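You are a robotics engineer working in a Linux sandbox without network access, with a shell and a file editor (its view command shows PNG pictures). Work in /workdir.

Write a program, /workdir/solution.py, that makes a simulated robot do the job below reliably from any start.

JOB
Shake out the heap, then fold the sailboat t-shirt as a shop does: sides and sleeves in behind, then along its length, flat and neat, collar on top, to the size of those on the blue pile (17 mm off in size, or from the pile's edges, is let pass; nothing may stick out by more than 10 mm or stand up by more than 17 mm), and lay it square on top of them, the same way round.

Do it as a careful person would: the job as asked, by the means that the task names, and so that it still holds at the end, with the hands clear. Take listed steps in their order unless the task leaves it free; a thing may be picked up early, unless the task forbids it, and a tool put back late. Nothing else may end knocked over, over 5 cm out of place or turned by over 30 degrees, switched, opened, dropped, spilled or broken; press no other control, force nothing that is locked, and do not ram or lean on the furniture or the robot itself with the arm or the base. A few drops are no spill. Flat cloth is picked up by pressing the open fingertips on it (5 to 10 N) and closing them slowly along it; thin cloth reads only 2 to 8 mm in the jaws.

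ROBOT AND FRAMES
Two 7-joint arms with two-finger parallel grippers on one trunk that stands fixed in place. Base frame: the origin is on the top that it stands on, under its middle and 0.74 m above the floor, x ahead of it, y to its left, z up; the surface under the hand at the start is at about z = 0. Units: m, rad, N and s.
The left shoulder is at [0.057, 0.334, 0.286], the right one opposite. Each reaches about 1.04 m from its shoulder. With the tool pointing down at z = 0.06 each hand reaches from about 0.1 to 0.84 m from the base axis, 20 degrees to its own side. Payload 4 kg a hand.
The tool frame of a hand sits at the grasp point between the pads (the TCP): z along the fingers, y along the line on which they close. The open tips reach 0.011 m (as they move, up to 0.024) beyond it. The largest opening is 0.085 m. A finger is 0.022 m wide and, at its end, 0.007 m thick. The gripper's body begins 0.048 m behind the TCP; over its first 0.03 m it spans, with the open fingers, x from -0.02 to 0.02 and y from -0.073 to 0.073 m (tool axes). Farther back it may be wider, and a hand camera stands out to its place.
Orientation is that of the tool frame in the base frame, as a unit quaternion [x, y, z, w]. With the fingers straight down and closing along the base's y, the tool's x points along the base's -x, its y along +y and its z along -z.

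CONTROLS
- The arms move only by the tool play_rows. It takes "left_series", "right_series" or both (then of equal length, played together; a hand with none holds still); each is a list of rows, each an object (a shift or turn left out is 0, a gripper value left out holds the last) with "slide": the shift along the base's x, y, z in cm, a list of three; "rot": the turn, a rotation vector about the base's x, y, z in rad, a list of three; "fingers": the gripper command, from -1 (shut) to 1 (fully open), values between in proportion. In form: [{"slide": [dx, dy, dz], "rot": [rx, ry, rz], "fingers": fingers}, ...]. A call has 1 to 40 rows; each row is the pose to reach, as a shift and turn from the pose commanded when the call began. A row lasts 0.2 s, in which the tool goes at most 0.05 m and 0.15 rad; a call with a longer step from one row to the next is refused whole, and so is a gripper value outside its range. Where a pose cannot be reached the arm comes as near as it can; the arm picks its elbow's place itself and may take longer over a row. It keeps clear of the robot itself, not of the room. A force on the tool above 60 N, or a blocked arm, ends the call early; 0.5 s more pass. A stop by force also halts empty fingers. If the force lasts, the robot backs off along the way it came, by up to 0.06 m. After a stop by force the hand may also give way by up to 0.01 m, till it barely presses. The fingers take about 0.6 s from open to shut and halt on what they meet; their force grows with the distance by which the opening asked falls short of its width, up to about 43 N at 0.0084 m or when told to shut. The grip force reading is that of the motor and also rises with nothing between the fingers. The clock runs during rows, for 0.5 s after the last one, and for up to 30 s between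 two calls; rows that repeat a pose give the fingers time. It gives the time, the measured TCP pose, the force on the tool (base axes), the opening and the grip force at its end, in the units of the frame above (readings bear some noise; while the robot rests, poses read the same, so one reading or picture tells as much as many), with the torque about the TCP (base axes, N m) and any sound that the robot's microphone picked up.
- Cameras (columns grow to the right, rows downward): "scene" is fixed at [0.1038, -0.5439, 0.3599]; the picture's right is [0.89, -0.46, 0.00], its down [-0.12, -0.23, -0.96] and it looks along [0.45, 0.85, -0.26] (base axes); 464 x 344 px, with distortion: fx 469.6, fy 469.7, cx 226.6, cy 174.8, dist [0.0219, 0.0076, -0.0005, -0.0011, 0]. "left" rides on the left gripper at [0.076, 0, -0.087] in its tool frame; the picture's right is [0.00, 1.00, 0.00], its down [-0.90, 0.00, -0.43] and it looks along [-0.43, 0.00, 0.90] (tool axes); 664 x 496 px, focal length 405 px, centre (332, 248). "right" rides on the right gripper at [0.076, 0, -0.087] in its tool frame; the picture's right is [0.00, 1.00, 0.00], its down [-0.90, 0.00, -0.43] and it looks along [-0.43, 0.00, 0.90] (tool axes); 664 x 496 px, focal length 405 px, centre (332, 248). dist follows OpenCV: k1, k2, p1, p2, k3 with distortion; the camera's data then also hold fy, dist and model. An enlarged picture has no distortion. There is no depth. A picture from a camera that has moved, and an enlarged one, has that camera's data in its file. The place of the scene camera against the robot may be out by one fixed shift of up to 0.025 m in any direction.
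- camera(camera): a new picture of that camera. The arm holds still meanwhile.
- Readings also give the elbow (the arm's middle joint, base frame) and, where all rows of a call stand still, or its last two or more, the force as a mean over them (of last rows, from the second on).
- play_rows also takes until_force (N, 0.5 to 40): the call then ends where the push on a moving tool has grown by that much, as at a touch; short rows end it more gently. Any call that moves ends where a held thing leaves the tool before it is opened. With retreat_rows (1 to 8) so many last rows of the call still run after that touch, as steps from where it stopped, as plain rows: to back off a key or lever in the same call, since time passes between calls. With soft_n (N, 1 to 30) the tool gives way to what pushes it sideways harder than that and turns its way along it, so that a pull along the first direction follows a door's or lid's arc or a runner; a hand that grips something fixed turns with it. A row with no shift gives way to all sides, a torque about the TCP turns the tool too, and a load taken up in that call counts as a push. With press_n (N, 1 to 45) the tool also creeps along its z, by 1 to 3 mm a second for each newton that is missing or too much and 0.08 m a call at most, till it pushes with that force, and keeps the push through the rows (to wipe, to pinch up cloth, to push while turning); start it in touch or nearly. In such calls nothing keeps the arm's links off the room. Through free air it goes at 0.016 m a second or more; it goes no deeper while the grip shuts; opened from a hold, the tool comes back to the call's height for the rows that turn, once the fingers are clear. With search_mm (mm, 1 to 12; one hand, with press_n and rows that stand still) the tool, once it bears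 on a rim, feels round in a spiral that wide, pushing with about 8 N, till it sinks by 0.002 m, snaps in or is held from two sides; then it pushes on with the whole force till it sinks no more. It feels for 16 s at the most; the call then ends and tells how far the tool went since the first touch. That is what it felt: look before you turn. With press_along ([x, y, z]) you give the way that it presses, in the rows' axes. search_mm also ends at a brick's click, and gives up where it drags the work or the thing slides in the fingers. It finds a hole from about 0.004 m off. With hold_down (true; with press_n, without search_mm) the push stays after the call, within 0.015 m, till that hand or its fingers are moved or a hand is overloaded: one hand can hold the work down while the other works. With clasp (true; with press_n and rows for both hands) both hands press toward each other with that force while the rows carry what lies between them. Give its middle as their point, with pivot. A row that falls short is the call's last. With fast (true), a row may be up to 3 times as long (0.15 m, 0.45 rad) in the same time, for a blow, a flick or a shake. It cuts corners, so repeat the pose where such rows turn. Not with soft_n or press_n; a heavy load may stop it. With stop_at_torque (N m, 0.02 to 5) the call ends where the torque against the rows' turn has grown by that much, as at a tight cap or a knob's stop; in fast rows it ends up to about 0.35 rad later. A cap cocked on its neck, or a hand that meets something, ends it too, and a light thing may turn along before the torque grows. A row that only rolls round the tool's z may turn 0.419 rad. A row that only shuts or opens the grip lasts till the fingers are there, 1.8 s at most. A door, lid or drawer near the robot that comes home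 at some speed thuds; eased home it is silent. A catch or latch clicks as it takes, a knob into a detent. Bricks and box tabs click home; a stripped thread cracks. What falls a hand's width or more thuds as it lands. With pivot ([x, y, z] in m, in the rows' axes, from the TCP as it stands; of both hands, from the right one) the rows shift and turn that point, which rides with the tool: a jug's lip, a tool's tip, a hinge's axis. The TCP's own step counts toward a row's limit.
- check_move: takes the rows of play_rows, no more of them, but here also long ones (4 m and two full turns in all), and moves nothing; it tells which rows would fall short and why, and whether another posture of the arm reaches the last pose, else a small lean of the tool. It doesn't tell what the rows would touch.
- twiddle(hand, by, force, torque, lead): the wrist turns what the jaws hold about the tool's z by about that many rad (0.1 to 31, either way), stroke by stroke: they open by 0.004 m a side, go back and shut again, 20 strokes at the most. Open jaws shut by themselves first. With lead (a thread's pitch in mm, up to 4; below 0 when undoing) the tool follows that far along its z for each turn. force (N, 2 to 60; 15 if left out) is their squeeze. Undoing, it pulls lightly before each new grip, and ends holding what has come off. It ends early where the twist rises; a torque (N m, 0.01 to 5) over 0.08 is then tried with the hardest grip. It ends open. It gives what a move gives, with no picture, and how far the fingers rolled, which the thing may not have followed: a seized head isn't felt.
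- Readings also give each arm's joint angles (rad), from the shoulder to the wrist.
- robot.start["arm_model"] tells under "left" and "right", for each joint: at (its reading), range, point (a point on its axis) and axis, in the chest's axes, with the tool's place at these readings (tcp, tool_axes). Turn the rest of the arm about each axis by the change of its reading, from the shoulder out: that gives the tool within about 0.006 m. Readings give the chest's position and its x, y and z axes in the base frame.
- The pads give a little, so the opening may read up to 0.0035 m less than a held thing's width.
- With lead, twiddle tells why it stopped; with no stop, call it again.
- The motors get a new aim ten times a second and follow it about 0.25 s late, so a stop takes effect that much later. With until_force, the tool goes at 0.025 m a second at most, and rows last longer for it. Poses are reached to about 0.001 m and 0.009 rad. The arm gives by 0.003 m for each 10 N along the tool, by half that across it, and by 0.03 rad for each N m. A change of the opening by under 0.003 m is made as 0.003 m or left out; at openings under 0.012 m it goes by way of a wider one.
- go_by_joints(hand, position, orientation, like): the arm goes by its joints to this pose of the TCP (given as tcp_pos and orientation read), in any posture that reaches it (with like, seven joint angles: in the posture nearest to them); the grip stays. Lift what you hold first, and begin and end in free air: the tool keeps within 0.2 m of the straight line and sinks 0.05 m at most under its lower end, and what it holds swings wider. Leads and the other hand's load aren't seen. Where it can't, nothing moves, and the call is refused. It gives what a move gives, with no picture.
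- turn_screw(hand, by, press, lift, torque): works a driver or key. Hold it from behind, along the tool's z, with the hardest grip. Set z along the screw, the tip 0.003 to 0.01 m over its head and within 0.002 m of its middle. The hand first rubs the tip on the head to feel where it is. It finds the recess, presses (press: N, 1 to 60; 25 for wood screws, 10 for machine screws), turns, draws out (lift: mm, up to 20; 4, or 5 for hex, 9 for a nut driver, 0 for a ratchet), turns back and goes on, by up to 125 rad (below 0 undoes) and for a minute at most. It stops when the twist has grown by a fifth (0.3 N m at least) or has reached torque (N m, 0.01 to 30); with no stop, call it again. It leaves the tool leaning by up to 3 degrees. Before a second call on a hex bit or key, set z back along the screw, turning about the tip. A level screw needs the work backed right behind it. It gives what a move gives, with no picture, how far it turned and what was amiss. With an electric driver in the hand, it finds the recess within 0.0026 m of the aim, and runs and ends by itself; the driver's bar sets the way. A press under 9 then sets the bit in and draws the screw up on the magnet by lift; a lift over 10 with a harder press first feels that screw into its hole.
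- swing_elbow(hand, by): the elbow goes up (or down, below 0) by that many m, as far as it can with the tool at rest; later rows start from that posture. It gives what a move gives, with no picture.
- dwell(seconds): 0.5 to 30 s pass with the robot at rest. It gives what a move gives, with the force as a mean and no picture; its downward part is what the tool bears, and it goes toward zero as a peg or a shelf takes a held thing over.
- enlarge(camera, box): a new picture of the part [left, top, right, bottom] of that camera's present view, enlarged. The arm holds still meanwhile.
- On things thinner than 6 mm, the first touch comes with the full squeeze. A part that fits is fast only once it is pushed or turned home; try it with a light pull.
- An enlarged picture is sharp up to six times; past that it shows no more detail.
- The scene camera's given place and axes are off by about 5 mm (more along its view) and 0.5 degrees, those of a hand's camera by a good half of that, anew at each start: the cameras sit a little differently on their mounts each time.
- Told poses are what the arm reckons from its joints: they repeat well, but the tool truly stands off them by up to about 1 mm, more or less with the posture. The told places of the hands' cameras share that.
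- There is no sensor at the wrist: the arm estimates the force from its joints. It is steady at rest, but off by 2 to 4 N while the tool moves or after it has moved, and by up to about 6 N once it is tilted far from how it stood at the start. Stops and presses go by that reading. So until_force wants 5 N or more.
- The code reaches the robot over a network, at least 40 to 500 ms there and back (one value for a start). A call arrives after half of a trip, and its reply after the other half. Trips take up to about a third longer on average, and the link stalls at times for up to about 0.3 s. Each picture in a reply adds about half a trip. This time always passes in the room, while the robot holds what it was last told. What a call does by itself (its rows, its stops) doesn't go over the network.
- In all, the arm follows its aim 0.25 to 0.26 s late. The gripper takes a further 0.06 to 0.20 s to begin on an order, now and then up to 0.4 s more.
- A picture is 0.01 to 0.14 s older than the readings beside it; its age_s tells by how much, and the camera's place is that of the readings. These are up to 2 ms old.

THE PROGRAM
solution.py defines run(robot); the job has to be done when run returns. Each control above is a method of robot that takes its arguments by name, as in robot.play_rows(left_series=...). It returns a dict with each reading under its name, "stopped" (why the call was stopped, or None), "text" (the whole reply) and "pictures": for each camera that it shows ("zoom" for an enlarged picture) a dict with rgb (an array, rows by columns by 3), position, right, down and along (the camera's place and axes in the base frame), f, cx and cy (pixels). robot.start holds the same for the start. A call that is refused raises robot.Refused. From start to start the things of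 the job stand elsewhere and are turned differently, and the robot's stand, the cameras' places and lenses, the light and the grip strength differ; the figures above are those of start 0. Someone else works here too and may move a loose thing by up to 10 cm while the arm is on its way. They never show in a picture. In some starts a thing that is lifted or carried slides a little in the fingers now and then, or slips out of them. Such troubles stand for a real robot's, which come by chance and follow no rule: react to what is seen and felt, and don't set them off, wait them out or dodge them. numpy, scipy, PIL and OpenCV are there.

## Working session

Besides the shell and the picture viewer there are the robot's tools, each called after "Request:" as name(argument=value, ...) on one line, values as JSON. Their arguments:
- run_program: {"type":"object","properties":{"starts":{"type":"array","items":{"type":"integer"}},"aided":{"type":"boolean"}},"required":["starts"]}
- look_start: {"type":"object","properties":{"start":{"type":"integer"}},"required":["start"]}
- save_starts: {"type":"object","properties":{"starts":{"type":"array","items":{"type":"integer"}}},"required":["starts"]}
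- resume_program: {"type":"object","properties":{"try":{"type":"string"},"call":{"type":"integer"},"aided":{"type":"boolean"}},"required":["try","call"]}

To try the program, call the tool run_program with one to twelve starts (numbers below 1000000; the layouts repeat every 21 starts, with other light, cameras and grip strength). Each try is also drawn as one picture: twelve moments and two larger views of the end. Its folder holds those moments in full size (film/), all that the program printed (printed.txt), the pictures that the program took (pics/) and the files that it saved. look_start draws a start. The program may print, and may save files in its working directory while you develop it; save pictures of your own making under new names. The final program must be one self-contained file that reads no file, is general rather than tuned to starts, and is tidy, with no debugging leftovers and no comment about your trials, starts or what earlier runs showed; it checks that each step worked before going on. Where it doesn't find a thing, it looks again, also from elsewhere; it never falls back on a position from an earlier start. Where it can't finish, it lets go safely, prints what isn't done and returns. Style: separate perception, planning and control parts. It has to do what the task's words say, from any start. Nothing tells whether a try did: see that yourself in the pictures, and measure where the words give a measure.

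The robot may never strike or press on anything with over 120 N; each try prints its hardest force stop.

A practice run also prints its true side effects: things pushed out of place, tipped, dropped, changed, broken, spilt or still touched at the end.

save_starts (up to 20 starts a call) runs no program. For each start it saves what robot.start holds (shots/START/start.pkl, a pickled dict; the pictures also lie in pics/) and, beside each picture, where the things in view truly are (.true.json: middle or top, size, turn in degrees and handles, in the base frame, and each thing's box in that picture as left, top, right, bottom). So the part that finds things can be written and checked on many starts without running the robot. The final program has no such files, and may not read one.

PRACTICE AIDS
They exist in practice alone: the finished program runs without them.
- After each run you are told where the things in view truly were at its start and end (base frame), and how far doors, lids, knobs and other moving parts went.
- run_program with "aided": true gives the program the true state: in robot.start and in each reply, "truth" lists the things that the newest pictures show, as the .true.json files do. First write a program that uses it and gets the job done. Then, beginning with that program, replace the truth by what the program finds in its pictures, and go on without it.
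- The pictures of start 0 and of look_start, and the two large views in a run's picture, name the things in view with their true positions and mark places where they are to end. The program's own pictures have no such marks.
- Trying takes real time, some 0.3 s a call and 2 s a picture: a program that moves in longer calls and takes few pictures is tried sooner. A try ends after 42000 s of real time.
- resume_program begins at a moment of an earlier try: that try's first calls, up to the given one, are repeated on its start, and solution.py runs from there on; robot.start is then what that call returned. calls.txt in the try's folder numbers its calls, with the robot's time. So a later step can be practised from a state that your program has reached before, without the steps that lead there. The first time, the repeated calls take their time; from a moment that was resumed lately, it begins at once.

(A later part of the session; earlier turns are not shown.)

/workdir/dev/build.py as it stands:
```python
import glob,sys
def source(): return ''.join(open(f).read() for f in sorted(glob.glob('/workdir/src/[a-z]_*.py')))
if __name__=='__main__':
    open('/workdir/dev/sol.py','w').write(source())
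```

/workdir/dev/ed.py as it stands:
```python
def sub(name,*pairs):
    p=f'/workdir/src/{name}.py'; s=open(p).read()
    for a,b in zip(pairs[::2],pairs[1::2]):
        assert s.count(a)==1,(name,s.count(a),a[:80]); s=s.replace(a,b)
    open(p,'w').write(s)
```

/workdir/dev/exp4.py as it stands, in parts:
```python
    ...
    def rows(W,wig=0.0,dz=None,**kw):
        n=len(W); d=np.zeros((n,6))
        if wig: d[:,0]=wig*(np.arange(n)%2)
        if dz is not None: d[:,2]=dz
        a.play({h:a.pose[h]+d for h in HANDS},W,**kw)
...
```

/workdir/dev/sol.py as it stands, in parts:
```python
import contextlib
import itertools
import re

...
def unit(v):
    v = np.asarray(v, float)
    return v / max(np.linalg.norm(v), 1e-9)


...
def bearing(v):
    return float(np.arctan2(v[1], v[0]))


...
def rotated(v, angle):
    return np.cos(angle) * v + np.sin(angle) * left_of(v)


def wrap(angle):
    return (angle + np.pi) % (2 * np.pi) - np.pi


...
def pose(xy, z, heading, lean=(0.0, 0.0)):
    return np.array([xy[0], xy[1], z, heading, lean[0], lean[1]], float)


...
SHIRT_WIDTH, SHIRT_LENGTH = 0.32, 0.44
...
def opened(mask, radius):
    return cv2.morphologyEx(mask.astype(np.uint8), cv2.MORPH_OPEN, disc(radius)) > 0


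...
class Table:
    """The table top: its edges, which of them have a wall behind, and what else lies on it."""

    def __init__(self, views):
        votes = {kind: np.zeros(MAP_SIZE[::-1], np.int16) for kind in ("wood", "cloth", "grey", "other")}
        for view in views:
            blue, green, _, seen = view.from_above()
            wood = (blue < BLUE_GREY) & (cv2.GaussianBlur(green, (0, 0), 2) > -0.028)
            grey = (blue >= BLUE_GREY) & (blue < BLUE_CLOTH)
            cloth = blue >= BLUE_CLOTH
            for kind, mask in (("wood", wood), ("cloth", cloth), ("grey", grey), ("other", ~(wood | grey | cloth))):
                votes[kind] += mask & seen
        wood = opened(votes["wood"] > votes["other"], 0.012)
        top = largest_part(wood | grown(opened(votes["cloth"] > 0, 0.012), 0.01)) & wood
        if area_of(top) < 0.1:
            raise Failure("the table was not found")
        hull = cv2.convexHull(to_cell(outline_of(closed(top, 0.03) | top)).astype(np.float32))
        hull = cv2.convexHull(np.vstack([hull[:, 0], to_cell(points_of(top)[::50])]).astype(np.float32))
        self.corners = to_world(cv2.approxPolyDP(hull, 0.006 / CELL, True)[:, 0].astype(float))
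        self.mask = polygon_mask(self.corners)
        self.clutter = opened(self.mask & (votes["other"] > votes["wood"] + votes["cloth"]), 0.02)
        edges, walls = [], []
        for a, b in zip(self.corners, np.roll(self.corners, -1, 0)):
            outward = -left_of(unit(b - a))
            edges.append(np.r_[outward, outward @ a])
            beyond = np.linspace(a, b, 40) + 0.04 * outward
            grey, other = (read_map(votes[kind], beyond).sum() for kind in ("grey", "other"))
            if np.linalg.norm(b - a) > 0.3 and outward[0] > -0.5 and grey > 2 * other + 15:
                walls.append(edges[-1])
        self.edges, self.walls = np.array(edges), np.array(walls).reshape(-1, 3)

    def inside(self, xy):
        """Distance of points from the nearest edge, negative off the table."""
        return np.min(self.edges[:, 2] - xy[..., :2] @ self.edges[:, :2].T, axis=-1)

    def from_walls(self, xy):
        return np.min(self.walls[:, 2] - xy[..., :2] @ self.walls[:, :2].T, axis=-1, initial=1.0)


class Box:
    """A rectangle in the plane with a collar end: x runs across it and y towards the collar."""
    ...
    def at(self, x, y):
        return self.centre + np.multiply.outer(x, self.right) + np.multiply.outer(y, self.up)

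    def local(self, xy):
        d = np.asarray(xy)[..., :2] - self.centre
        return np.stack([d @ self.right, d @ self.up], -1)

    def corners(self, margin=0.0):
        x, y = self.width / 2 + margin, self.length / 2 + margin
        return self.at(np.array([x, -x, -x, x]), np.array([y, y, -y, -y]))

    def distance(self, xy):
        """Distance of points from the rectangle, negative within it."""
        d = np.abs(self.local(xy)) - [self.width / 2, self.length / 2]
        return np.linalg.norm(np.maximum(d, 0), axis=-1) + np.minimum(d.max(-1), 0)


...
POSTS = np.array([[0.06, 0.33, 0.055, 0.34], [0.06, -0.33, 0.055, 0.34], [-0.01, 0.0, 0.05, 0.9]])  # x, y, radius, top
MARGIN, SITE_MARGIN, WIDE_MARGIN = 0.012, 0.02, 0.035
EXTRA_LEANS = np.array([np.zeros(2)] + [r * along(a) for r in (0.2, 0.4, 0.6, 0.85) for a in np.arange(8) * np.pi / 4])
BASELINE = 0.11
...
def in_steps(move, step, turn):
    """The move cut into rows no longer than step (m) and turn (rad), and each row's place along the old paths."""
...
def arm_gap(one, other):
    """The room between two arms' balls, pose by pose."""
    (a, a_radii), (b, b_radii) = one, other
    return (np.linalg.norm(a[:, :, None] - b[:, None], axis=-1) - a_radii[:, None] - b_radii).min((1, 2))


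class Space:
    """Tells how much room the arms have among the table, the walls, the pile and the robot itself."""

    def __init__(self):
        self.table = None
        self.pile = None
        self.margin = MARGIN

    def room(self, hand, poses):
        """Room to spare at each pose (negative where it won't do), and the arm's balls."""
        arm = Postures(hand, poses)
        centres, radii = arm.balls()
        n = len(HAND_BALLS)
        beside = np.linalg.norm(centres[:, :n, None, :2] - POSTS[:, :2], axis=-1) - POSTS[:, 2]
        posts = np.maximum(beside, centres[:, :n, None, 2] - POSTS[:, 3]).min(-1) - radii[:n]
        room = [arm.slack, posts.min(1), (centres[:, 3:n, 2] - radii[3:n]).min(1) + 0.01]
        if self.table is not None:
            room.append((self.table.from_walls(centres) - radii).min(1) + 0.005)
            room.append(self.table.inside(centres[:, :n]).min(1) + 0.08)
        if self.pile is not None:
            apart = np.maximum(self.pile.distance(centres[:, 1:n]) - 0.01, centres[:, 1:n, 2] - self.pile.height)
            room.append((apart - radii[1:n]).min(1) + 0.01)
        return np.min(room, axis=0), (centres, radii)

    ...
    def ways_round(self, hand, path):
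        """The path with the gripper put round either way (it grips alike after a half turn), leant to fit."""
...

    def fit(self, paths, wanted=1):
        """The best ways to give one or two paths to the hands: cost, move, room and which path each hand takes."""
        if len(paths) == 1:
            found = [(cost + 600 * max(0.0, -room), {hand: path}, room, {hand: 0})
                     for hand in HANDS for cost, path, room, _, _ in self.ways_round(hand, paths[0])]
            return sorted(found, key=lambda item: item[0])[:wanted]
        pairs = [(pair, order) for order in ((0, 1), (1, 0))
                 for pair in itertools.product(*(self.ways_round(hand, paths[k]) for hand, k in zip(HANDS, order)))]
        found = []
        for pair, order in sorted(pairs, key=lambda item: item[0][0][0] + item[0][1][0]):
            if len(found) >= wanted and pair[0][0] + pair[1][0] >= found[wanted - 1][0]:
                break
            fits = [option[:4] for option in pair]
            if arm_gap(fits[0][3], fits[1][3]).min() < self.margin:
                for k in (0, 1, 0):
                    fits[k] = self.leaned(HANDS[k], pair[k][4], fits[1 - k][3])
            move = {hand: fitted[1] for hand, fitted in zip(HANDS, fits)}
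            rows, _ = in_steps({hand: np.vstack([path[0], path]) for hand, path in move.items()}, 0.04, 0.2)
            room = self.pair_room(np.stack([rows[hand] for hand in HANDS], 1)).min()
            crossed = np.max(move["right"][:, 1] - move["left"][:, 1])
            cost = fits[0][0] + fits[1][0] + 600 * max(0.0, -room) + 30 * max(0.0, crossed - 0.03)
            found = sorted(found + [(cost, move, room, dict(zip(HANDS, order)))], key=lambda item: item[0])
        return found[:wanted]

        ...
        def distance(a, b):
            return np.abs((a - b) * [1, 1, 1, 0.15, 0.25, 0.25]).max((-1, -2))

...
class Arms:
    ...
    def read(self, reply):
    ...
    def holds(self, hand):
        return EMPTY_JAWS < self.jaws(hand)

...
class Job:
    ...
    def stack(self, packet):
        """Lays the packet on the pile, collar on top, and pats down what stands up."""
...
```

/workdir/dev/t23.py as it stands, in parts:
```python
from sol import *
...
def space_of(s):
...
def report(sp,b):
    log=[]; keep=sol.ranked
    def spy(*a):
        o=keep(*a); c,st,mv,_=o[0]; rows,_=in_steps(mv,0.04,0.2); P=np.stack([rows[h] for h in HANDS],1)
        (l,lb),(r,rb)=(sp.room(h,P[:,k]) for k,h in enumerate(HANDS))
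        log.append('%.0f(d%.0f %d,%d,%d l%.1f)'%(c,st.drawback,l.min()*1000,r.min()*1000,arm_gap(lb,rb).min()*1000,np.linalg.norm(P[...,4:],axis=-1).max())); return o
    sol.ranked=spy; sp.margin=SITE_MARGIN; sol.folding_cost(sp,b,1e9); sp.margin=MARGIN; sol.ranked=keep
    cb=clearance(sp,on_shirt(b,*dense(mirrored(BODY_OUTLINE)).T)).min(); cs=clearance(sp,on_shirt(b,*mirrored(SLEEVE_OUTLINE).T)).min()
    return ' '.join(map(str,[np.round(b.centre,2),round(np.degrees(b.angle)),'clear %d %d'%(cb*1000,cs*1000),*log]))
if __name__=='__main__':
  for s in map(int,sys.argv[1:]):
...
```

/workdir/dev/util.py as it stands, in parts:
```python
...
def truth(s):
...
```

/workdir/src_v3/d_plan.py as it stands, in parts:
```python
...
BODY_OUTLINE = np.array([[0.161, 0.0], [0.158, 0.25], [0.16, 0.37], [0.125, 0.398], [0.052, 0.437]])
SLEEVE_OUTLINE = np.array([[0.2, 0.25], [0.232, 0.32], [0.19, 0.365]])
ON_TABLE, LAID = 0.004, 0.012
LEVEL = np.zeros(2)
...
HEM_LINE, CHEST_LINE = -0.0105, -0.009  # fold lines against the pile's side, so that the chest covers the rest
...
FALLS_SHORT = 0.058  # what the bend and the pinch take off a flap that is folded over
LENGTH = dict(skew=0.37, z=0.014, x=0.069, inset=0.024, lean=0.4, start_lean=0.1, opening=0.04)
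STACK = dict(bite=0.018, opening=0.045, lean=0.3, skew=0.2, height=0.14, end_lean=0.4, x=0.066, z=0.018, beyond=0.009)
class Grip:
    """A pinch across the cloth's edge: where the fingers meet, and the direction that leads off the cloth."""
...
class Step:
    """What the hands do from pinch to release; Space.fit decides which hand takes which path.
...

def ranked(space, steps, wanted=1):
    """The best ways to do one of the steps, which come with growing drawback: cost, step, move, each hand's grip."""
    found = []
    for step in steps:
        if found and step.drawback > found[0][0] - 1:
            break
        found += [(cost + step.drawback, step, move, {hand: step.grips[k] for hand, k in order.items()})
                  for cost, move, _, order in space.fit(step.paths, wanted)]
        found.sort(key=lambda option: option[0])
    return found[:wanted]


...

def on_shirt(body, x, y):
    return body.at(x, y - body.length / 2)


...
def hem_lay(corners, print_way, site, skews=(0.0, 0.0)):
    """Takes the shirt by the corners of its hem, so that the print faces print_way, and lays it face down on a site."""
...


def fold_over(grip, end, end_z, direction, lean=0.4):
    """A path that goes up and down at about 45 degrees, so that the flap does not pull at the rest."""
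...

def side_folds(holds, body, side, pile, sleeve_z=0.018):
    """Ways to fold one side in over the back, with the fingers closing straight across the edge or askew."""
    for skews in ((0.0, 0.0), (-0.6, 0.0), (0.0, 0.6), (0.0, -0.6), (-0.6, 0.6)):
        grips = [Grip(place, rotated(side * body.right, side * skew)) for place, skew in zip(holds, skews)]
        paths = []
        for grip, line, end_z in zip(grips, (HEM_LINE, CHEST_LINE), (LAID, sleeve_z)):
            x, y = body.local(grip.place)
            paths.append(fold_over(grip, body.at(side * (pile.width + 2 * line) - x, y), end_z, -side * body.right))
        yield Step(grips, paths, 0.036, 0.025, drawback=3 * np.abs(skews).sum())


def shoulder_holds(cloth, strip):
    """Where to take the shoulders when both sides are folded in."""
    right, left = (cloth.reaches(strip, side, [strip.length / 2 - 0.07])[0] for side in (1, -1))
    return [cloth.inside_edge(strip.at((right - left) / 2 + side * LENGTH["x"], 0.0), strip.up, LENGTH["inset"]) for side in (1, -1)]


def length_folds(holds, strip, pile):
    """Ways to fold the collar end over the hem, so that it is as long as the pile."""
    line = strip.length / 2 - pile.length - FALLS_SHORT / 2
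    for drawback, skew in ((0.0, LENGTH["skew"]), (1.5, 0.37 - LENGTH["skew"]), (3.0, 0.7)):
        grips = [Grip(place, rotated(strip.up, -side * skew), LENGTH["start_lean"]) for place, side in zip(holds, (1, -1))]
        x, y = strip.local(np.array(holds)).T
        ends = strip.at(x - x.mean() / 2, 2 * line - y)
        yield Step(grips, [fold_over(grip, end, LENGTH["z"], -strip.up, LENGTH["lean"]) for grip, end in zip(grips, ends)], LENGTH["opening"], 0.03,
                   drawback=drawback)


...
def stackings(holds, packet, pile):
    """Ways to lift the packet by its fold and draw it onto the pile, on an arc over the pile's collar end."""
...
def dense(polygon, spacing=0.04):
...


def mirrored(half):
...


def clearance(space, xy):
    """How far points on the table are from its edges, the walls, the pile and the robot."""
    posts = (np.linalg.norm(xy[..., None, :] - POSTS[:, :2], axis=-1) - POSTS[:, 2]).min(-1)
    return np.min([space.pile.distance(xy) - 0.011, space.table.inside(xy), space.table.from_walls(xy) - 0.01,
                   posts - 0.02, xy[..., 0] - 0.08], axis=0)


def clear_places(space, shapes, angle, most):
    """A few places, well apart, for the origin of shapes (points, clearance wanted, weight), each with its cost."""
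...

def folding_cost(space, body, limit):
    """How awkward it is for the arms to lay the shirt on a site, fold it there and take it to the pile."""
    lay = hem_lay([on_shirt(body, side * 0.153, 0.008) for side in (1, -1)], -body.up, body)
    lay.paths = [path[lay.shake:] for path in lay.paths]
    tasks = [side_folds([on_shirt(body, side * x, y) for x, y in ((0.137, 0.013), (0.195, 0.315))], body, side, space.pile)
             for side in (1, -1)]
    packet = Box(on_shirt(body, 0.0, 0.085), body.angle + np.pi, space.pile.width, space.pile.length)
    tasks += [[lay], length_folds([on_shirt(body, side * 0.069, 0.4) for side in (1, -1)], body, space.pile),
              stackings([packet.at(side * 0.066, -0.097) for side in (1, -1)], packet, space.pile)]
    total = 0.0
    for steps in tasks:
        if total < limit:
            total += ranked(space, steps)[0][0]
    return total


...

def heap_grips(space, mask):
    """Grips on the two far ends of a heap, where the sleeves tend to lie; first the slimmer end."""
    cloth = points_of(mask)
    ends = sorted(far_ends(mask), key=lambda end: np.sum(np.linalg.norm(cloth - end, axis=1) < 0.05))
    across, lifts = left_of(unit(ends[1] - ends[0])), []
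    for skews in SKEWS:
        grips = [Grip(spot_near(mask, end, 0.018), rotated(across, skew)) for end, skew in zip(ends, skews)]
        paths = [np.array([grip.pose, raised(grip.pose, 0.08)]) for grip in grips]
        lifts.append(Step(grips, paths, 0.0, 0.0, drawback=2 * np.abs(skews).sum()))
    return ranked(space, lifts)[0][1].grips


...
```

```bash
cd /workdir/dev; cp sol.py sol17b.py; python - <<'E'
from ed import sub
sub('a_base',"import contextlib\n","import contextlib\nimport copy\n")
sub('b_perception',
'''    """The table top: its edges, which of them have a wall behind, and what else lies on it."""''','''    """The table top: its edges, and which of them have a wall behind."""''',
'''        self.clutter = opened(self.mask & (votes["other"] > votes["wood"] + votes["cloth"]), 0.02)
''','',
'''
    def from_walls(self, xy):
        return np.min(self.walls[:, 2] - xy[..., :2] @ self.walls[:, :2].T, axis=-1, initial=1.0)
''','',
'''    def corners(self, margin=0.0):''','''    def shifted(self, shift):
        return Box(self.centre + shift, self.angle, self.width, self.length, self.height)

    def corners(self, margin=0.0):''')
sub('c_space',
'''MARGIN, SITE_MARGIN, WIDE_MARGIN = 0.012, 0.02, 0.035
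''','''UNSEEN_WALLS = np.array([[1.0, 0.0, 0.53], [0.0, 1.0, 0.52], [0.0, -1.0, 0.52]])  # allowed for until the table is known
MARGIN, SITE_MARGIN, WIDE_MARGIN = 0.012, 0.02, 0.035
''',
'''class Space:
''','''def shortage(room):
    """The cost of having next to no room."""
    return 1500 * max(0.0, 0.003 - room)


class Space:
''',
'''        self.margin = MARGIN

    def room(''','''        self.margin = MARGIN

    def but(self, **changes):
        """A copy with another pile or margin."""
        other = copy.copy(self)
        vars(other).update(changes)
        return other

    def from_walls(self, xy):
        walls = self.table.walls if self.table else UNSEEN_WALLS
        return np.min(walls[:, 2] - xy[..., :2] @ walls[:, :2].T, axis=-1, initial=1.0)

    def room(''',
'''        room = [arm.slack, posts.min(1), (centres[:, 3:n, 2] - radii[3:n]).min(1) + 0.01]
        if self.table is not None:
            room.append((self.table.from_walls(centres) - radii).min(1) + 0.005)
''','''        walls = self.from_walls(centres) - radii
        room = [arm.slack, posts.min(1), (centres[:, 3:n, 2] - radii[3:n]).min(1) + 0.01,
                walls[:, :n].min(1) + 0.005, walls[:, n + 2:].min(1) - 0.04]
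        if self.table is not None:
''',
'''    def fit(self, paths, wanted=1):
        """The best ways to give one or two paths to the hands: cost, move, room and which path each hand takes."""
        if len(paths) == 1:
            found = [(cost + 600 * max(0.0, -room), {hand: path}, room, {hand: 0})
                     for hand in HANDS for cost, path, room, _, _ in self.ways_round(hand, paths[0])]
            return sorted(found, key=lambda item: item[0])[:wanted]
        pairs = [(pair, order) for order in ((0, 1), (1, 0))
                 for pair in itertools.product(*(self.ways_round(hand, paths[k]) for hand, k in zip(HANDS, order)))]
        found = []
        for pair, order in sorted(pairs, key=lambda item: item[0][0][0] + item[0][1][0]):
            if len(found) >= wanted and pair[0][0] + pair[1][0] >= found[wanted - 1][0]:
                break
''','''    def fit(self, paths, wanted=1, limit=np.inf, known=None):
        """The best ways to give one or two paths to the hands: cost, move, and which path each hand takes.

        Pairs that cannot cost less than limit are left out; known keeps the work on single paths between calls.
        """
        known = {} if known is None else known

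        def ways(hand, path):
            key = hand, path.tobytes()
            known[key] = known.get(key) or self.ways_round(hand, path)
            return known[key]

        if len(paths) == 1:
            found = [(cost + shortage(room), {hand: path}, {hand: 0})
                     for hand in HANDS for cost, path, room, _, _ in ways(hand, paths[0])]
            return sorted(found, key=lambda item: item[0])[:wanted]
        pairs = [(pair[0][0] + pair[1][0] + shortage(min(pair[0][2], pair[1][2])), pair, order) for order in ((0, 1), (1, 0))
                 for pair in itertools.product(*(ways(hand, paths[k]) for hand, k in zip(HANDS, order)))]
        found = []
        for least, pair, order in sorted(pairs, key=lambda item: item[0]):
            if least >= (found[wanted - 1][0] if len(found) >= wanted else limit):
                break
''',
'''            cost = fits[0][0] + fits[1][0] + 600 * max(0.0, -room) + 30 * max(0.0, crossed - 0.03)
            found = sorted(found + [(cost, move, room, dict(zip(HANDS, order)))], key=lambda item: item[0])''',
'''            cost = fits[0][0] + fits[1][0] + shortage(room) + 30 * max(0.0, crossed - 0.03)
            found = sorted(found + [(cost, move, dict(zip(HANDS, order)))], key=lambda item: item[0])''')
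s=open('/workdir/src/d_plan.py').read()
a=s.index('def ranked('); b=s.index('def on_shirt(')
s=s[:a]+'''def ranked(space, steps, wanted=1, limit=np.inf):
    """The best ways, below a limit, to do one of the steps: cost, step, move and each hand's grip."""
    found, known = [], {}
    for step in sorted(steps, key=lambda step: step.drawback):
        bound = found[wanted - 1][0] if len(found) >= wanted else limit
        if step.drawback > bound - 1:
            break
        found += [(cost + step.drawback, step, move, {hand: step.grips[k] for hand, k in order.items()})
                  for cost, move, order in space.fit(step.paths, wanted, bound - step.drawback, known)]
        found.sort(key=lambda option: option[0])
    return found[:wanted]


def least_cost(space, steps, limit):
    return min([limit] + [option[0] for option in ranked(space, steps, 1, limit)])


def ways_to_do(space, steps):
    """The ways to try in turn: the best ones, then those that keep more room."""
    for margin in (MARGIN, WIDE_MARGIN):
        options = ranked(space.but(margin=margin), steps, 4)
        yield from (option[1:] for option in options if option[0] < options[0][0] + 20)


'''+s[b:]
a=s.index('def side_folds('); b=s.index('def shoulder_holds(')
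s=s[:a]+'''def side_folds(holds, body, side, pile, sleeve_z=0.018):
    """Ways to fold one side in over the back; for want of room a grip may be askew or farther in."""
    def variants(hold, farther, skews, line, end_z):
        for (shift, drawback), skew in itertools.product(((LEVEL, 0.0), (farther, 5.0)), skews):
            grip = Grip(hold + shift, rotated(side * body.right, side * skew))
            x, y = body.local(grip.place)
            end = body.at(side * (pile.width + 2 * line) - x, y)
            yield grip, fold_over(grip, end, end_z, -side * body.right), drawback + 3 * abs(skew)

    for pair in itertools.product(variants(holds[0], 0.045 * body.up, (0.0, -0.6), HEM_LINE, LAID),
                                  variants(holds[1], -0.025 * side * body.right, (0.0, 0.6, -0.6), CHEST_LINE, sleeve_z)):
        grips, paths, drawbacks = zip(*pair)
        yield Step(grips, paths, 0.036, 0.025, drawback=sum(drawbacks))


'''+s[b:]
a=s.index('def folding_cost('); b=s.index('def heap_grips(')
s=s[:a]+'''def site_tasks(body, pile):
    """The steps to choose from for laying the shirt on a site, for each fold there, and for taking it to the pile."""
    lay = hem_lay([on_shirt(body, side * 0.153, 0.008) for side in (1, -1)], -body.up, body)
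    lay.paths = [path[lay.shake:] for path in lay.paths]
    packet = Box(on_shirt(body, 0.0, 0.085), body.angle + np.pi, pile.width, pile.length)
    return [[lay], length_folds([on_shirt(body, side * 0.072, 0.39) for side in (1, -1)], body, pile),
            *(side_folds([on_shirt(body, side * x, y) for x, y in ((0.137, 0.013), (0.19, 0.315))], body, side, pile)
              for side in (1, -1)),
            stackings([packet.at(side * 0.066, -0.097) for side in (1, -1)], packet, pile)]


def effort(space, tasks, limit):
    """How awkward the tasks are for the arms; the count stops at limit."""
    total = 0.0
    for steps in tasks:
        if total < limit:
            total += least_cost(space.but(margin=SITE_MARGIN), steps, limit - total)
    return total


def possible_sites(space, degrees, most):
    """Places where the flat shirt has room, as Boxes with their costs, best first."""
    sites = [(cost, Box(place, angle, SHIRT_WIDTH, SHIRT_LENGTH)) for angle in np.radians(np.arange(0, 360, degrees))
             for cost, place in clear_places(space, FLAT_SHIRT, angle, most)]
    return sorted(sites, key=lambda item: item[0])


def choose_site(space, least=np.inf):
    """The cost and the Box of the best place to fold the shirt; no Box if none costs less than least."""
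    best = None
    for cost, site in possible_sites(space, 10, 4):
        if cost + 8 > least:
            break
        cost += effort(space, site_tasks(site, space.pile), least - cost)
        if cost < least - 0.01:
            least, best = cost, site
    return least, best


def push(space, shift):
    """The best way to push the pile along one of its axes with one open hand: its cost and the move."""
    way = unit(shift)
    touch = space.pile.centre - (np.max((space.pile.corners() - space.pile.centre) @ way) + 0.008) * way
    high, low = space.pile.height + 0.045, -0.005
    places = [(touch - 0.03 * way, high), (touch - 0.03 * way, low), (touch + shift / 2, low), (touch + shift, low),
              (touch + shift - 0.02 * way, low), (touch + shift - 0.02 * way, high)]
    options = []
    for hand, lean in itertools.product(HANDS, (0.3, 0.15, 0.0, 0.5)):
        paths = np.array([[pose(place, z, bearing(way) + halves * np.pi, -lean * way) for place, z in places]
                          for halves in range(-2, 3)])
        room = np.minimum(space.room(hand, paths[:, :2].reshape(-1, 6))[0].reshape(-1, 2).min(1),
                          space.but(pile=None).room(hand, paths[:, 2:].reshape(-1, 6))[0].reshape(-1, 4).min(1))
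        options.append((shortage(room.max()) + 200 * max(0.0, 0.025 - room.max()) + 8 * abs(lean - 0.3),
                        {hand: paths[room.argmax()]}))
    return min(options, key=lambda option: option[0])


def detours(space, heap):
    """Routes of one or two pushes that take the pile aside, past the heap, and later bring it back: cost and shifts."""
    home, steps = space.pile, np.arange(-6, 7) * 0.05
    legs = {}

    def leg_cost(start, shift):
        pile, moved, way = home.shifted(start), home.shifted(start + shift), unit(shift)
        overhang = max(0.0, -space.table.inside(moved.corners()).min())
        if (overhang > 0.05 or space.from_walls(moved.corners()).min() < 0.03 or moved.distance(heap).min() < 0.01
                or (moved.distance(POSTS[:, :2]) - POSTS[:, 2]).min() < 0.025):
            return np.inf
        on_heap = pile.shifted(-0.05 * way).distance(heap).min() < 0
        moved.height += STACKED
        return (2 + 10 * np.linalg.norm(shift) + 100 * overhang + 4 * on_heap + push(space.but(pile=pile), shift)[0]
                + push(space.but(pile=moved), -shift)[0])

    for first, second in ((home.right, home.up), (home.up, home.right)):
        for a in steps[steps != 0]:
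            cost = leg_cost(LEVEL, a * first)
            for b in steps if cost < 25 else ():
                route = [a * first, b * second] if b else [a * first]
                key = tuple(np.round(sum(route), 3))
                total = cost + (leg_cost(*route) if b else 0.0)
                if total < legs.get(key, (30,))[0]:
                    legs[key] = total, route
    return list(legs.values())


def choose_workplace(space, heap):
    """The pushes that make room by taking the pile aside (none if there is room enough), and the site for folding."""
    least, site = choose_site(space)
    route = []
    if least > ROOMY:
        bare = space.but(pile=None)
        sites = [(cost + effort(bare, site_tasks(box, space.pile)[:-1], 30), box) for cost, box in possible_sites(bare, 20, 6)]

        def promise(detour):
            pile = space.pile.shifted(sum(detour[1]))
            return detour[0] + min(cost + 2 * abs(wrap(box.angle + np.pi - pile.angle)) + crowding(pile, box) for cost, box in sites)

        for cost, shifts in sorted(detours(space, heap), key=promise)[:4]:
            total, box = choose_site(space.but(pile=space.pile.shifted(sum(shifts))), least - cost)
            if box:
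                least, site, route = total + cost, box, shifts
    return route, site


def crowding(pile, site):
    return sum(weight * max(0.0, wanted + 0.011 - pile.distance(site.at(*points.T)).min()) for points, wanted, weight in FLAT_SHIRT)


'''+s[b:]
open('/workdir/src/d_plan.py','w').write(s)
sub('d_plan',
'''    return np.min([space.pile.distance(xy) - 0.011, space.table.inside(xy), space.table.from_walls(xy) - 0.01,
                   posts - 0.02, xy[..., 0] - 0.08], axis=0)
''','''    room = np.min([space.table.inside(xy), space.from_walls(xy) - 0.01, posts - 0.02, xy[..., 0] - 0.08], axis=0)
    return np.minimum(room, space.pile.distance(xy) - 0.011) if space.pile else room
''',
'''def clearance(space, xy):''','''# Outlines round the flat shirt's middle, each with the clearance it wants and the cost of each metre lacking.
FLAT_SHIRT = [(dense(mirrored(BODY_OUTLINE)) - [0.0, SHIRT_LENGTH / 2], 0.025, 600),
              (mirrored(SLEEVE_OUTLINE) - [0.0, SHIRT_LENGTH / 2], 0.015, 300)]
ROOMY = 32.0  # a site that costs no more is good enough
STACKED = 0.036  # what the folded shirt adds to the pile's height


def clearance(space, xy):''',
'LENGTH = dict(skew=0.37, z=0.014, x=0.069, inset=0.024, lean=0.4, start_lean=0.1, opening=0.04)','LENGTH = dict(skew=0.6, z=0.014, x=0.072, inset=0.034, lean=0.4, start_lean=0.1, opening=0.048)',
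'((0.0, LENGTH["skew"]), (1.5, 0.37 - LENGTH["skew"]), (3.0, 0.7))','((0.0, LENGTH["skew"]), (2.0, 0.3), (5.0, 0.9), (6.0, 0.0))')
E
python build.py; cat > t26.py <<'E'
from t23 import *
import sol
np.set_printoptions(precision=2,suppress=True)
def report(sp,b):
    log=[]
    for steps in site_tasks(b,sp.pile):
        c,st,mv,_=ranked(sp.but(margin=SITE_MARGIN),steps)[0]; rows,_=in_steps(mv,0.04,0.2); P=np.stack([rows[h] for h in HANDS],1)
        (l,lb),(r,rb)=(sp.room(h,P[:,k]) for k,h in enumerate(HANDS))
        log.append('%.0f(d%.0f %d,%d,%d)'%(c,st.drawback,l.min()*1000,r.min()*1000,arm_gap(lb,rb).min()*1000))
    cb=clearance(sp,on_shirt(b,*dense(mirrored(BODY_OUTLINE)).T)).min(); cs=clearance(sp,on_shirt(b,*mirrored(SLEEVE_OUTLINE).T)).min()
    return ' '.join(map(str,[np.round(b.centre,2),round(np.degrees(b.angle)),'clear %d %d'%(cb*1000,cs*1000),*log]))
def heap_of(s): return dense(np.array(util.truth(s)[0]['corners'])[:,:2],0.01)
if __name__=='__main__':
  keep=sol.choose_site
  for s in map(int,sys.argv[1:]):
    sp=space_of(s); t=time.time(); L=[]
    def spy(space,*a): o=keep(space,*a); L.append('%s:%s'%(np.round(sp.pile.local(space.pile.centre),2)+0.,round(o[0]) if o[1] else '-')); return o
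    sol.choose_site=spy; route,b=choose_workplace(sp,heap_of(s))
    print(s,*L,'route',[np.round(sp.pile.local(sp.pile.centre+r),2)+0. for r in route],'cpu',round(time.time()-t)); print('    ',report(sp.but(pile=sp.pile.shifted(sum(route))),b),flush=True)
E
export OMP_NUM_THREADS=1 OPENBLAS_NUM_THREADS=1; (timeout 560 python t26.py 1 5 10 14 > /tmp/a.txt 2>&1 &  timeout 560 python t26.py 6 16 20 15 > /tmp/b.txt 2>&1; wait); cat /tmp/a.txt /tmp/b.txt
```

```text
1 [0. 0.]:40 [0.   0.05]:- [0.05 0.05]:- route [] cpu 14
     [ 0.31 -0.1 ] 90 clear 14 -5 7(d0 18,10,21) 2(d0 33,24,22) 6(d2 23,22,59) 9(d7 20,20,66) 3(d0 22,19,23)
5 [0. 0.]:255 [ 0.2  -0.05]:88 [ 0.   -0.05]:- [ 0.2 -0.2]:28 [ 0.15 -0.1 ]:37 route [array([ 0. , -0.1]), array([0.15, 0.  ])] cpu 75
     [ 0.38 -0.17] 30 clear 28 -12 1(d0 21,18,70) 5(d0 32,22,23) 7(d4 27,27,20) 10(d7 20,31,57) 6(d0 17,19,30)
10 [0. 0.]:100 [0.1 0.1]:- [0.   0.05]:- [0.1  0.15]:- [0.05 0.05]:- route [] cpu 34
     [0.27 0.08] 250 clear -12 -62 28(d0 2,0,17) 7(d2 4,41,20) 2(d0 28,21,114) 11(d7 29,19,153) 5(d0 19,27,19)
14 [0. 0.]:94 [-0.25  0.  ]:37 [-0.05  0.  ]:- [-0.1  0. ]:- [-0.25 -0.05]:15 route [array([-0.25,  0.  ]), array([ 0.  , -0.05])] cpu 45
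     [ 0.38 -0.1 ] 100 clear 26 37 7(d0 25,7,33) 2(d0 28,30,18) 1(d0 46,30,143) 2(d0 45,19,140) 4(d0 18,20,21)
6 [0. 0.]:66 route [] cpu 15
     [ 0.31 -0.1 ] 90 clear 14 -23 18(d0 9,10,20) 2(d0 33,19,22) 10(d7 26,22,58) 9(d7 20,20,66) 9(d2 16,26,13)
16 [0. 0.]:115 [0.1 0.1]:- [0.   0.05]:- [0.05 0.05]:- [0.1  0.05]:- route [] cpu 31
     [ 0.29 -0.25] 90 clear -6 -21 18(d0 7,14,18) 50(d2 6,6,4) 10(d5 8,18,44) 3(d2 29,24,107) 4(d2 20,28,19)
20 [0. 0.]:322 [0.25 0.  ]:87 [-0.05  0.05]:- [-0.1   0.05]:- [0.   0.05]:- route [array([0.25, 0.  ])] cpu 51
     [ 0.38 -0.14] 40 clear 27 17 3(d0 16,20,62) 3(d0 21,20,25) 4(d2 24,20,52) 4(d0 32,26,59) 73(d2 -23,21,12)
15 [0. 0.]:36 [0.05 0.15]:- [0.05 0.2 ]:- [0.05 0.25]:- [0.05 0.1 ]:- route [] cpu 26
     [ 0.4  -0.17] 350 clear 25 -36 5(d0 15,20,79) 9(d0 22,16,14) 1(d0 30,46,35) 2(d2 49,35,44) 5(d2 21,21,19)
```

```bash
cd /workdir/dev; cat > t27.py <<'E'
from t26 import *
for s in map(int,sys.argv[1:]):
    sp=space_of(s); heap=heap_of(s); home=sp.pile; print('L',s,home.centre,round(np.degrees(home.angle)))
    for start,d in [((0,0),(0.25,0)),((0,0),(0.15,0)),((0,0),(-0.1,0)),((0,0),(0,-0.05)),((0,0),(0,-0.1)),((0.25,0),(0,-0.05)),((0.25,0),(0,-0.1)),((0,-0.05),(0.25,0)),((0,-0.1),(0.25,0))]:
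        st=home.at(*start)-home.centre; sh=home.at(*d)-home.centre; p=home.shifted(st); m=home.shifted(st+sh); m.height+=STACKED
        print('  ',start,d,'over %.3f wall %.2f heap %.2f post %.2f out %.0f back %.0f'%(-sp.table.inside(m.corners()).min(),sp.from_walls(m.corners()).min(),m.distance(heap).min(),(m.distance(POSTS[:,:2])-POSTS[:,2]).min(),push(sp.but(pile=p),sh)[0],push(sp.but(pile=m),-sh)[0]))
E
python t27.py 10 16 20 6
```

```text
L 10 [ 0.54 -0.01] 221
   (0, 0) (0.25, 0) over -0.021 wall 0.40 heap 0.23 post 0.17 out 3 back 3
   (0, 0) (0.15, 0) over -0.029 wall 0.30 heap 0.14 post 0.26 out 3 back 0
   (0, 0) (-0.1, 0) over -0.047 wall 0.05 heap 0.09 post 0.40 out 0 back 71
   (0, 0) (0, -0.05) over 0.009 wall 0.14 heap 0.14 post 0.38 out 0 back 6
   (0, 0) (0, -0.1) over 0.059 wall 0.14 heap 0.19 post 0.42 out 0 back 34
   (0.25, 0) (0, -0.05) over 0.029 wall 0.39 heap 0.25 post 0.18 out 0 back 6
   (0.25, 0) (0, -0.1) over 0.078 wall 0.39 heap 0.28 post 0.20 out 0 back 66
   (0, -0.05) (0.25, 0) over 0.029 wall 0.39 heap 0.25 post 0.18 out 4 back 6
   (0, -0.1) (0.25, 0) over 0.078 wall 0.39 heap 0.28 post 0.20 out 5 back 8
L 16 [0.5  0.02] 234
   (0, 0) (0.25, 0) over -0.062 wall 0.44 heap 0.20 post 0.13 out 2 back 6
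   (0, 0) (0.15, 0) over -0.046 wall 0.34 heap 0.12 post 0.20 out 2 back 0
   (0, 0) (-0.1, 0) over -0.006 wall 0.10 heap 0.09 post 0.40 out 0 back 6
   (0, 0) (0, -0.05) over 0.027 wall 0.20 heap 0.14 post 0.34 out 0 back 6
   (0, 0) (0, -0.1) over 0.077 wall 0.21 heap 0.19 post 0.38 out 0 back 55
   (0.25, 0) (0, -0.05) over -0.013 wall 0.45 heap 0.23 post 0.13 out 0 back 4
   (0.25, 0) (0, -0.1) over 0.036 wall 0.46 heap 0.26 post 0.13 out 0 back 6
   (0, -0.05) (0.25, 0) over -0.013 wall 0.45 heap 0.23 post 0.13 out 2 back 6
   (0, -0.1) (0.25, 0) over 0.036 wall 0.46 heap 0.26 post 0.13 out 5 back 6
L 20 [ 0.37 -0.03] 234
   (0, 0) (0.25, 0) over -0.082 wall 0.49 heap 0.28 post 0.03 out 0 back 6
   (0, 0) (0.15, 0) over -0.082 wall 0.39 heap 0.20 post 0.06 out 0 back 1
   (0, 0) (-0.1, 0) over -0.037 wall 0.14 heap 0.06 post 0.26 out 0 back 4
   (0, 0) (0, -0.05) over -0.005 wall 0.25 heap 0.13 post 0.22 out 0 back 4
   (0, 0) (0, -0.1) over 0.044 wall 0.26 heap 0.17 post 0.24 out 0 back 6
   (0.25, 0) (0, -0.05) over -0.050 wall 0.50 heap 0.31 post 0.06 out 52 back 5
   (0.25, 0) (0, -0.1) over -0.001 wall 0.51 heap 0.34 post 0.06 out 52 back 24
   (0, -0.05) (0.25, 0) over -0.050 wall 0.50 heap 0.31 post 0.06 out 0 back 38
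   (0, -0.1) (0.25, 0) over -0.001 wall 0.51 heap 0.34 post 0.06 out 0 back 72
L 6 [0.26 0.27] 267
   (0, 0) (0.25, 0) over 0.082 wall 0.42 heap 0.22 post -0.10 out 30 back 107
   (0, 0) (0.15, 0) over 0.030 wall 0.32 heap 0.14 post -0.10 out 4 back 112
   (0, 0) (-0.1, 0) over -0.041 wall 0.07 heap 0.05 post 0.15 out 63 back 49
   (0, 0) (0, -0.05) over 0.019 wall 0.17 heap 0.10 post 0.05 out 0 back 83
   (0, 0) (0, -0.1) over 0.068 wall 0.17 heap 0.15 post 0.05 out 2 back 123
   (0.25, 0) (0, -0.05) over 0.125 wall 0.42 heap 0.25 post -0.10 out 49 back 196
   (0.25, 0) (0, -0.1) over 0.167 wall 0.42 heap 0.28 post -0.10 out 69 back 270
   (0, -0.05) (0.25, 0) over 0.125 wall 0.42 heap 0.25 post -0.10 out 64 back 139
   (0, -0.1) (0.25, 0) over 0.167 wall 0.42 heap 0.28 post -0.10 out 106 back 111
```

```bash
cd /workdir/dev; python - <<'E'
from ed import sub
s=open('/workdir/src/d_plan.py').read()
a=s.index('def possible_sites('); b=s.index('def push(')
s=s[:a]+'''def choose_site(space, least=np.inf, degrees=10, places=4):
    """The cost and the Box of the best place to fold the shirt; no Box if none costs less than least."""
    sites = [(cost, Box(place, angle, SHIRT_WIDTH, SHIRT_LENGTH)) for angle in np.radians(np.arange(0, 360, degrees))
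             for cost, place in clear_places(space, FLAT_SHIRT, angle, places)]
    best = None
    for cost, site in sorted(sites, key=lambda item: item[0]):
        if cost + 8 > least:
            break
        cost += effort(space, site_tasks(site, space.pile), least - cost)
        if cost < least - 0.01:
            least, best = cost, site
    return least, best


'''+s[b:]
a=s.index('def choose_workplace('); b=s.index('def heap_grips(')
s=s[:a]+'''def choose_workplace(space, heap):
    """The pushes that make room by taking the pile aside (none if there is room enough), and the site for folding."""
    least, site = choose_site(space)
    if least < ROOMY:
        return [], site
    route = []
    for cost, shifts in sorted(detours(space, heap), key=lambda detour: detour[0]):
        total, box = choose_site(space.but(pile=space.pile.shifted(sum(shifts))), least - cost, 20, 3)
        if box:
            least, site, route = cost + total, box, shifts
    return route, choose_site(space.but(pile=space.pile.shifted(sum(route))))[1] if route else site


'''+s[b:]
open('/workdir/src/d_plan.py','w').write(s)
sub('d_plan','''    room = np.min([space.table.inside(xy), space.from_walls(xy) - 0.01, posts - 0.02, xy[..., 0] - 0.08], axis=0)
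    return np.minimum(room, space.pile.distance(xy) - 0.011) if space.pile else room
''','''    return np.min([space.pile.distance(xy) - 0.011, space.table.inside(xy), space.from_walls(xy) - 0.01,
                   posts - 0.02, xy[..., 0] - 0.08], axis=0)
''')
E
sed -i "s/L.append('%s:%s'%(np.round(sp.pile.local(space.pile.centre),2)+0.,round(o\[0\]) if o\[1\] else '-'))/L.append('%s:%s'%(np.round(sp.pile.local(space.pile.centre),2)+0.,round(o[0])) if o[1] else '')/; s/print(s,\*L,/print(s,len(L),*filter(None,L),/" t26.py
python build.py; export OMP_NUM_THREADS=1 OPENBLAS_NUM_THREADS=1; (timeout 570 python t26.py 10 20 14 19 > /tmp/a.txt 2>&1 &  timeout 570 python t26.py 16 5 15 2 > /tmp/b.txt 2>&1; wait); cat /tmp/a.txt /tmp/b.txt
```

```text
10 44 [0. 0.]:100 [0.15 0.  ]:69 [0.2 0. ]:64 [0.25 0.  ]:43 [0.3 0. ]:22 [0.3 0. ]:21 route [array([0.3, 0. ])] cpu 102
     [ 0.44 -0.11] 30 clear 47 -5 2(d0 23,18,59) 2(d0 27,22,21) 3(d2 32,36,42) 5(d2 23,33,103) 2(d0 20,27,36)
20 37 [0. 0.]:322 [0.05 0.  ]:244 [0.1 0. ]:180 [0.15 0.  ]:58 [0.2 0. ]:52 [ 0.2  -0.05]:38 [ 0.2  -0.05]:38 route [array([ 0.  , -0.05]), array([0.2, 0. ])] cpu 118
     [ 0.4  -0.16] 40 clear 30 -8 1(d0 18,23,57) 3(d0 26,16,25) 8(d2 22,21,28) 6(d2 22,26,62) 12(d2 26,21,19)
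14 10 [0. 0.]:94 [-0.05  0.  ]:63 [-0.1  0. ]:54 [-0.15  0.  ]:49 [-0.2  0. ]:45 [-0.25  0.  ]:37 [-0.25 -0.05]:15 [-0.25 -0.05]:15 route [array([-0.25,  0.  ]), array([ 0.  , -0.05])] cpu 63
     [ 0.38 -0.1 ] 100 clear 26 37 7(d0 25,7,33) 2(d0 28,30,18) 1(d0 46,30,143) 2(d0 45,19,140) 4(d0 18,20,21)
19 1 [0. 0.]:46 route [] cpu 14
     [ 0.42 -0.04] 40 clear 28 -35 10(d0 12,13,16) 2(d0 25,26,21) 2(d0 44,22,40) 3(d2 20,19,118) 15(d2 20,6,18)
16 38 [0. 0.]:115 [0.1 0. ]:109 [0.15 0.  ]:66 [0.2 0. ]:54 [0.25 0.  ]:28 [0.25 0.  ]:25 route [array([0.25, 0.  ])] cpu 103
     [ 0.4  -0.15] 30 clear 27 -4 2(d0 22,19,59) 5(d0 23,23,21) 5(d2 28,28,42) 5(d2 26,22,87) 3(d0 20,28,40)
5 33 [0. 0.]:255 [0.05 0.  ]:128 [ 0.05 -0.05]:124 [0.05 0.1 ]:74 [ 0.1 -0.1]:66 [ 0.15 -0.1 ]:39 [ 0.15 -0.1 ]:37 route [array([ 0. , -0.1]), array([0.15, 0.  ])] cpu 123
     [ 0.38 -0.17] 30 clear 28 -12 1(d0 21,18,70) 5(d0 32,22,23) 7(d4 27,27,20) 10(d7 20,31,57) 6(d0 17,19,30)
15 58 [0. 0.]:36 [ 0.   -0.05]:28 [ 0.05 -0.05]:24 [ 0.15 -0.05]:22 [ 0.  -0.1]:13 [ 0.   -0.15]:7 [ 0.   -0.15]:7 route [array([ 0.  , -0.15])] cpu 153
     [ 0.5  -0.05] 100 clear 25 114 1(d0 24,19,26) 2(d0 27,43,22) 0(d0 44,21,140) 0(d0 52,48,140) 4(d0 31,24,23)
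2 47 [0. 0.]:39 [ 0.   -0.05]:23 [ 0.   -0.15]:15 [ 0.   -0.15]:15 route [array([ 0.  , -0.15])] cpu 92
     [ 0.42 -0.08] 0 clear 57 15 4(d0 20,19,48) 6(d0 22,24,20) 1(d0 38,54,33) 1(d0 39,39,48) 4(d0 20,22,20)
```

```bash
cd /workdir; grep -h "^FLAT\|^BODY" runs/01[67]_*/log.txt | sed -E 's/([0-9]\.[0-9]{3})[0-9]+/\1/g; s/array//g' | cut -c1-120 | paste - - | head -24; cat dev/runview.py dev/v1.py
```

```text
FLAT True 0.33 0.449 [-0.034 -0.034] [([0.166, 0.213, 0.201]), ([0.166, 0.207, 0.226])]	BODY [0.003 0.009] -0.037 0.33 0.449
FLAT True 0.327 0.443 [-0.04  -0.033] [([0.162, 0.205, 0.187]), ([0.164, 0.208, 0.218])]	BODY [0.007 0.001] -0.038 0.327 0.443
FLAT True 0.329 0.44 [-0.032 -0.032] [([0.165, 0.206, 0.191]), ([0.164, 0.196, 0.204])]	BODY [ 0.012 -0.001] -0.035 0.329 0.439
FLAT True 0.325 0.438 [-0.032 -0.031] [([0.163, 0.204, 0.18 ]), ([0.164, 0.185, 0.215])]	BODY [0.004 0.003] -0.025 0.325 0.438
FLAT True 0.324 0.443 [-0.028 -0.035] [([0.163, 0.202, 0.197]), ([0.163, 0.194, 0.199])]	BODY [ 0.008 -0.004] -0.033 0.324 0.443
FLAT True 0.328 0.442 [-0.029 -0.031] [([0.165, 0.205, 0.198]), ([0.164, 0.203, 0.19 ])]	BODY [ 0.011 -0.001] -0.039 0.328 0.441
FLAT True 0.324 0.436 [-0.028 -0.032] [([0.162, 0.206, 0.193]), ([0.163, 0.198, 0.194])]	BODY [0.003 0.003] -0.040 0.324 0.435
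FLAT True 0.324 0.439 [-0.032 -0.03 ] [([0.163, 0.202, 0.188]), ([0.163, 0.209, 0.208])]	BODY [0.004 0.003] -0.031 0.324 0.439
FLAT True 0.327 0.438 [-0.027 -0.034] [([0.165, 0.199, 0.194]), ([0.164, 0.198, 0.199])]	BODY [ 0.    -0.006] 0.002 0.327 0.438
FLAT True 0.329 0.434 [-0.032 -0.032] [([0.164, 0.202, 0.188]), ([0.165, 0.192, 0.211])]	BODY [-0.002 -0.008] -0.012 0.329 0.434
FLAT True 0.321 0.434 [-0.034 -0.033] [([0.164, 0.216, 0.22 ]), ([0.16 , 0.188, 0.22 ])]	BODY [ 0.006 -0.006] -0.023 0.321 0.434
FLAT True 0.329 0.446 [-0.029 -0.03 ] [([0.165, 0.211, 0.194]), ([0.164, 0.191, 0.19 ])]	BODY [-0.001  0.004] 0.005 0.329 0.446
FLAT True 0.323 0.436 [-0.029 -0.031] [([0.164, 0.211, 0.219]), ([0.162, 0.187, 0.217])]	BODY [-0.008  0.001] -0.002 0.323 0.436
FLAT True 0.322 0.425 [-0.029 -0.029] [([0.165, 0.195, 0.197]), ([0.164, 0.206, 0.194])]	BODY [-0.006  0.009] 0.013 0.322 0.425
FLAT True 0.319 0.43 [-0.026 -0.031] [([0.161, 0.203, 0.198]), ([0.162, 0.198, 0.19 ])]	BODY [ 0.006 -0.011] 0.012 0.319 0.429
FLAT True 0.326 0.437 [-0.031 -0.033] [([0.163, 0.194, 0.182]), ([0.165, 0.203, 0.223])]	BODY [0.007 0.009] -0.002 0.326 0.437
FLAT True 0.324 0.425 [-0.027 -0.029] [([0.162, 0.2  , 0.183]), ([0.164, 0.204, 0.197])]	BODY [-0.003  0.005] 0.009 0.324 0.425
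FLAT True 0.328 0.447 [-0.03  -0.034] [([0.165, 0.205, 0.2  ]), ([0.165, 0.21 , 0.195])]	BODY [0.005 0.001] 0.007 0.328 0.447
FLAT True 0.322 0.43 [-0.028 -0.034] [([0.162, 0.208, 0.197]), ([0.161, 0.191, 0.191])]	BODY [0.001 0.001] 0.014 0.322 0.430
FLAT True 0.333 0.444 [-0.031 -0.034] [([0.166, 0.207, 0.206]), ([0.163, 0.192, 0.191])]	BODY [ 0.006 -0.001] -0.012 0.333 0.443
FLAT True 0.323 0.443 [-0.027 -0.032] [([0.164, 0.204, 0.207]), ([0.161, 0.177, 0.191])]	BODY [0.012 0.004] -0.047 0.323 0.443
FLAT True 0.319 0.433 [-0.036 -0.034] [([0.163, 0.219, 0.185]), ([0.162, 0.187, 0.212])]	BODY [-0.003 -0.004] 0.024 0.319 0.432
import re,sys,glob,os,numpy as np,cv2
from sol import *
from stereo import warp,truepile,heights,show
from top import loadpic
def nums(t): return [float(x) for x in re.findall(r'-?\d+\.?\d*(?:e[-+]?\d+)?',t)]
class Run:
    def __init__(s,name):
        s.name=name; s.dir=f'/workdir/runs/{name}'; s.L=open(s.dir+'/log.txt').read().split('\n'); s.start=int(name.split('start')[-1])
        s.zoom={}; fs=sorted(glob.glob(s.dir+'/pics/*zoom.png'),key=lambda f:int(os.path.basename(f).split('_')[0])); ns=[int(l.split()[0][1:]) for l in s.L if l.startswith('#') and ' enlarge ' in l]
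        s.zoom=dict(zip(ns,fs)); s.ev=[]; n=0
        for l in s.L:
            if l.startswith('#'): n=int(l.split()[0][1:])
            elif l and l.split()[0].isupper(): s.ev.append((l.split()[0],n,l))
        g=lambda k:[e for e in s.ev if e[0]==k]; s.g=g
        if g('SITE'): v=nums(g('SITE')[0][2]); s.site=Box(v[:2],v[2],0.32,0.44)
        if g('BODY'): b=nums(g('BODY')[0][2]); s.body=Box(s.site.at(b[0],b[1]),s.site.angle+b[2],b[3],b[4])
        s.pile=truepile(s.start)
    def last(s,n,k=1): return [s.zoom[m] for m in sorted(s.zoom) if m<=n][-k:]
    def at(s,key,i=0,k=1): e=s.g(key); return s.last(e[i][1],k) if e else None
def pic(f,box,hx,hy,res=0.001,z=0.006):
    W,H=int(2*hx/res),int(2*hy/res)
    if f is None: return np.zeros((H,W,3),'u1')
    p=loadpic(f); im=warp(p,p['rgb'],box,hx,hy,res,z)[:,:,::-1].astype('f4'); return np.clip(im*125/np.median(im[im.sum(2)>0]),0,255).astype('u1').copy()
def mark(im,hx,hy,res,x,y0,y1,col=(255,255,255)):
    P=lambda a,b:(int(round((a+hx)/res)),int(round((hy-b)/res))); cv2.rectangle(im,P(-x,y1),P(x,y0),col,1); return im
def label(im,t): cv2.putText(im,str(t),(3,14),0,0.5,(0,255,255),1); return im
def grid(ims,n):
    ims=ims+[np.zeros_like(ims[0])]*(-len(ims)%n); return np.vstack([np.hstack(ims[i:i+n]) for i in range(0,len(ims),n)])
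if __name__=='__main__':
    b,what=sys.argv[1:3]; R=[Run(f'{b}_start{s}') for s in sys.argv[3:]]; ims=[]
    for r in R:
        if what=='flat' and r.g('BODY'): ims.append(label(pic(r.at('BODY')[0],r.body,0.26,0.25,0.0015),r.start))
        if what=='strip' and r.g('STRIP'): ims.append(label(mark(pic(r.at('STRIP')[0],r.body,0.14,0.25,0.001,0.01),0.14,0.25,0.001,0.0945,-0.22,0.22),r.start))
        if what=='packet' and r.g('PACKET'): ims.append(label(mark(pic(r.at('PACKET')[0],Box(r.body.at(0,0.107),r.body.angle,0,0),0.14,0.15,0.0008,0.014),0.14,0.15,0.0008,0.0945,-0.1145,0.1145),r.start))
        if what in('final','first') and r.g('STACK'): ims.append(label(mark(pic(r.at('STACK',-1 if what=='final' else 0,2)[0],r.pile,0.14,0.16,0.0008,0.056),0.14,0.16,0.0008,0.0945,-0.1145,0.1145),r.start))
    cv2.imwrite('/workdir/view/a.png',grid(ims,{'strip':6}.get(what,5 if len(ims) in(5,9,10) else 4)))
import sys
from runview import *
b=sys.argv[1]; R=[Run(f'{b}_start{s}') for s in sys.argv[2:]]; top=[];bot=[]
for r in R:
    top.append(label(mark(pic(r.at('PACKET')[0],Box(r.body.at(0,-0.165),r.body.angle+np.pi,0,0),0.14,0.16,0.0011,0.016),0.14,0.16,0.0011,0.0945,-0.1145,0.1145),r.start))
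    bot.append(label(mark(pic(r.at('STACK',0,2)[0],r.pile,0.14,0.16,0.0011,0.059),0.14,0.16,0.0011,0.0945,-0.1145,0.1145),r.start))
cv2.imwrite('/workdir/view/a.png',grid(top+bot,len(R)))
```

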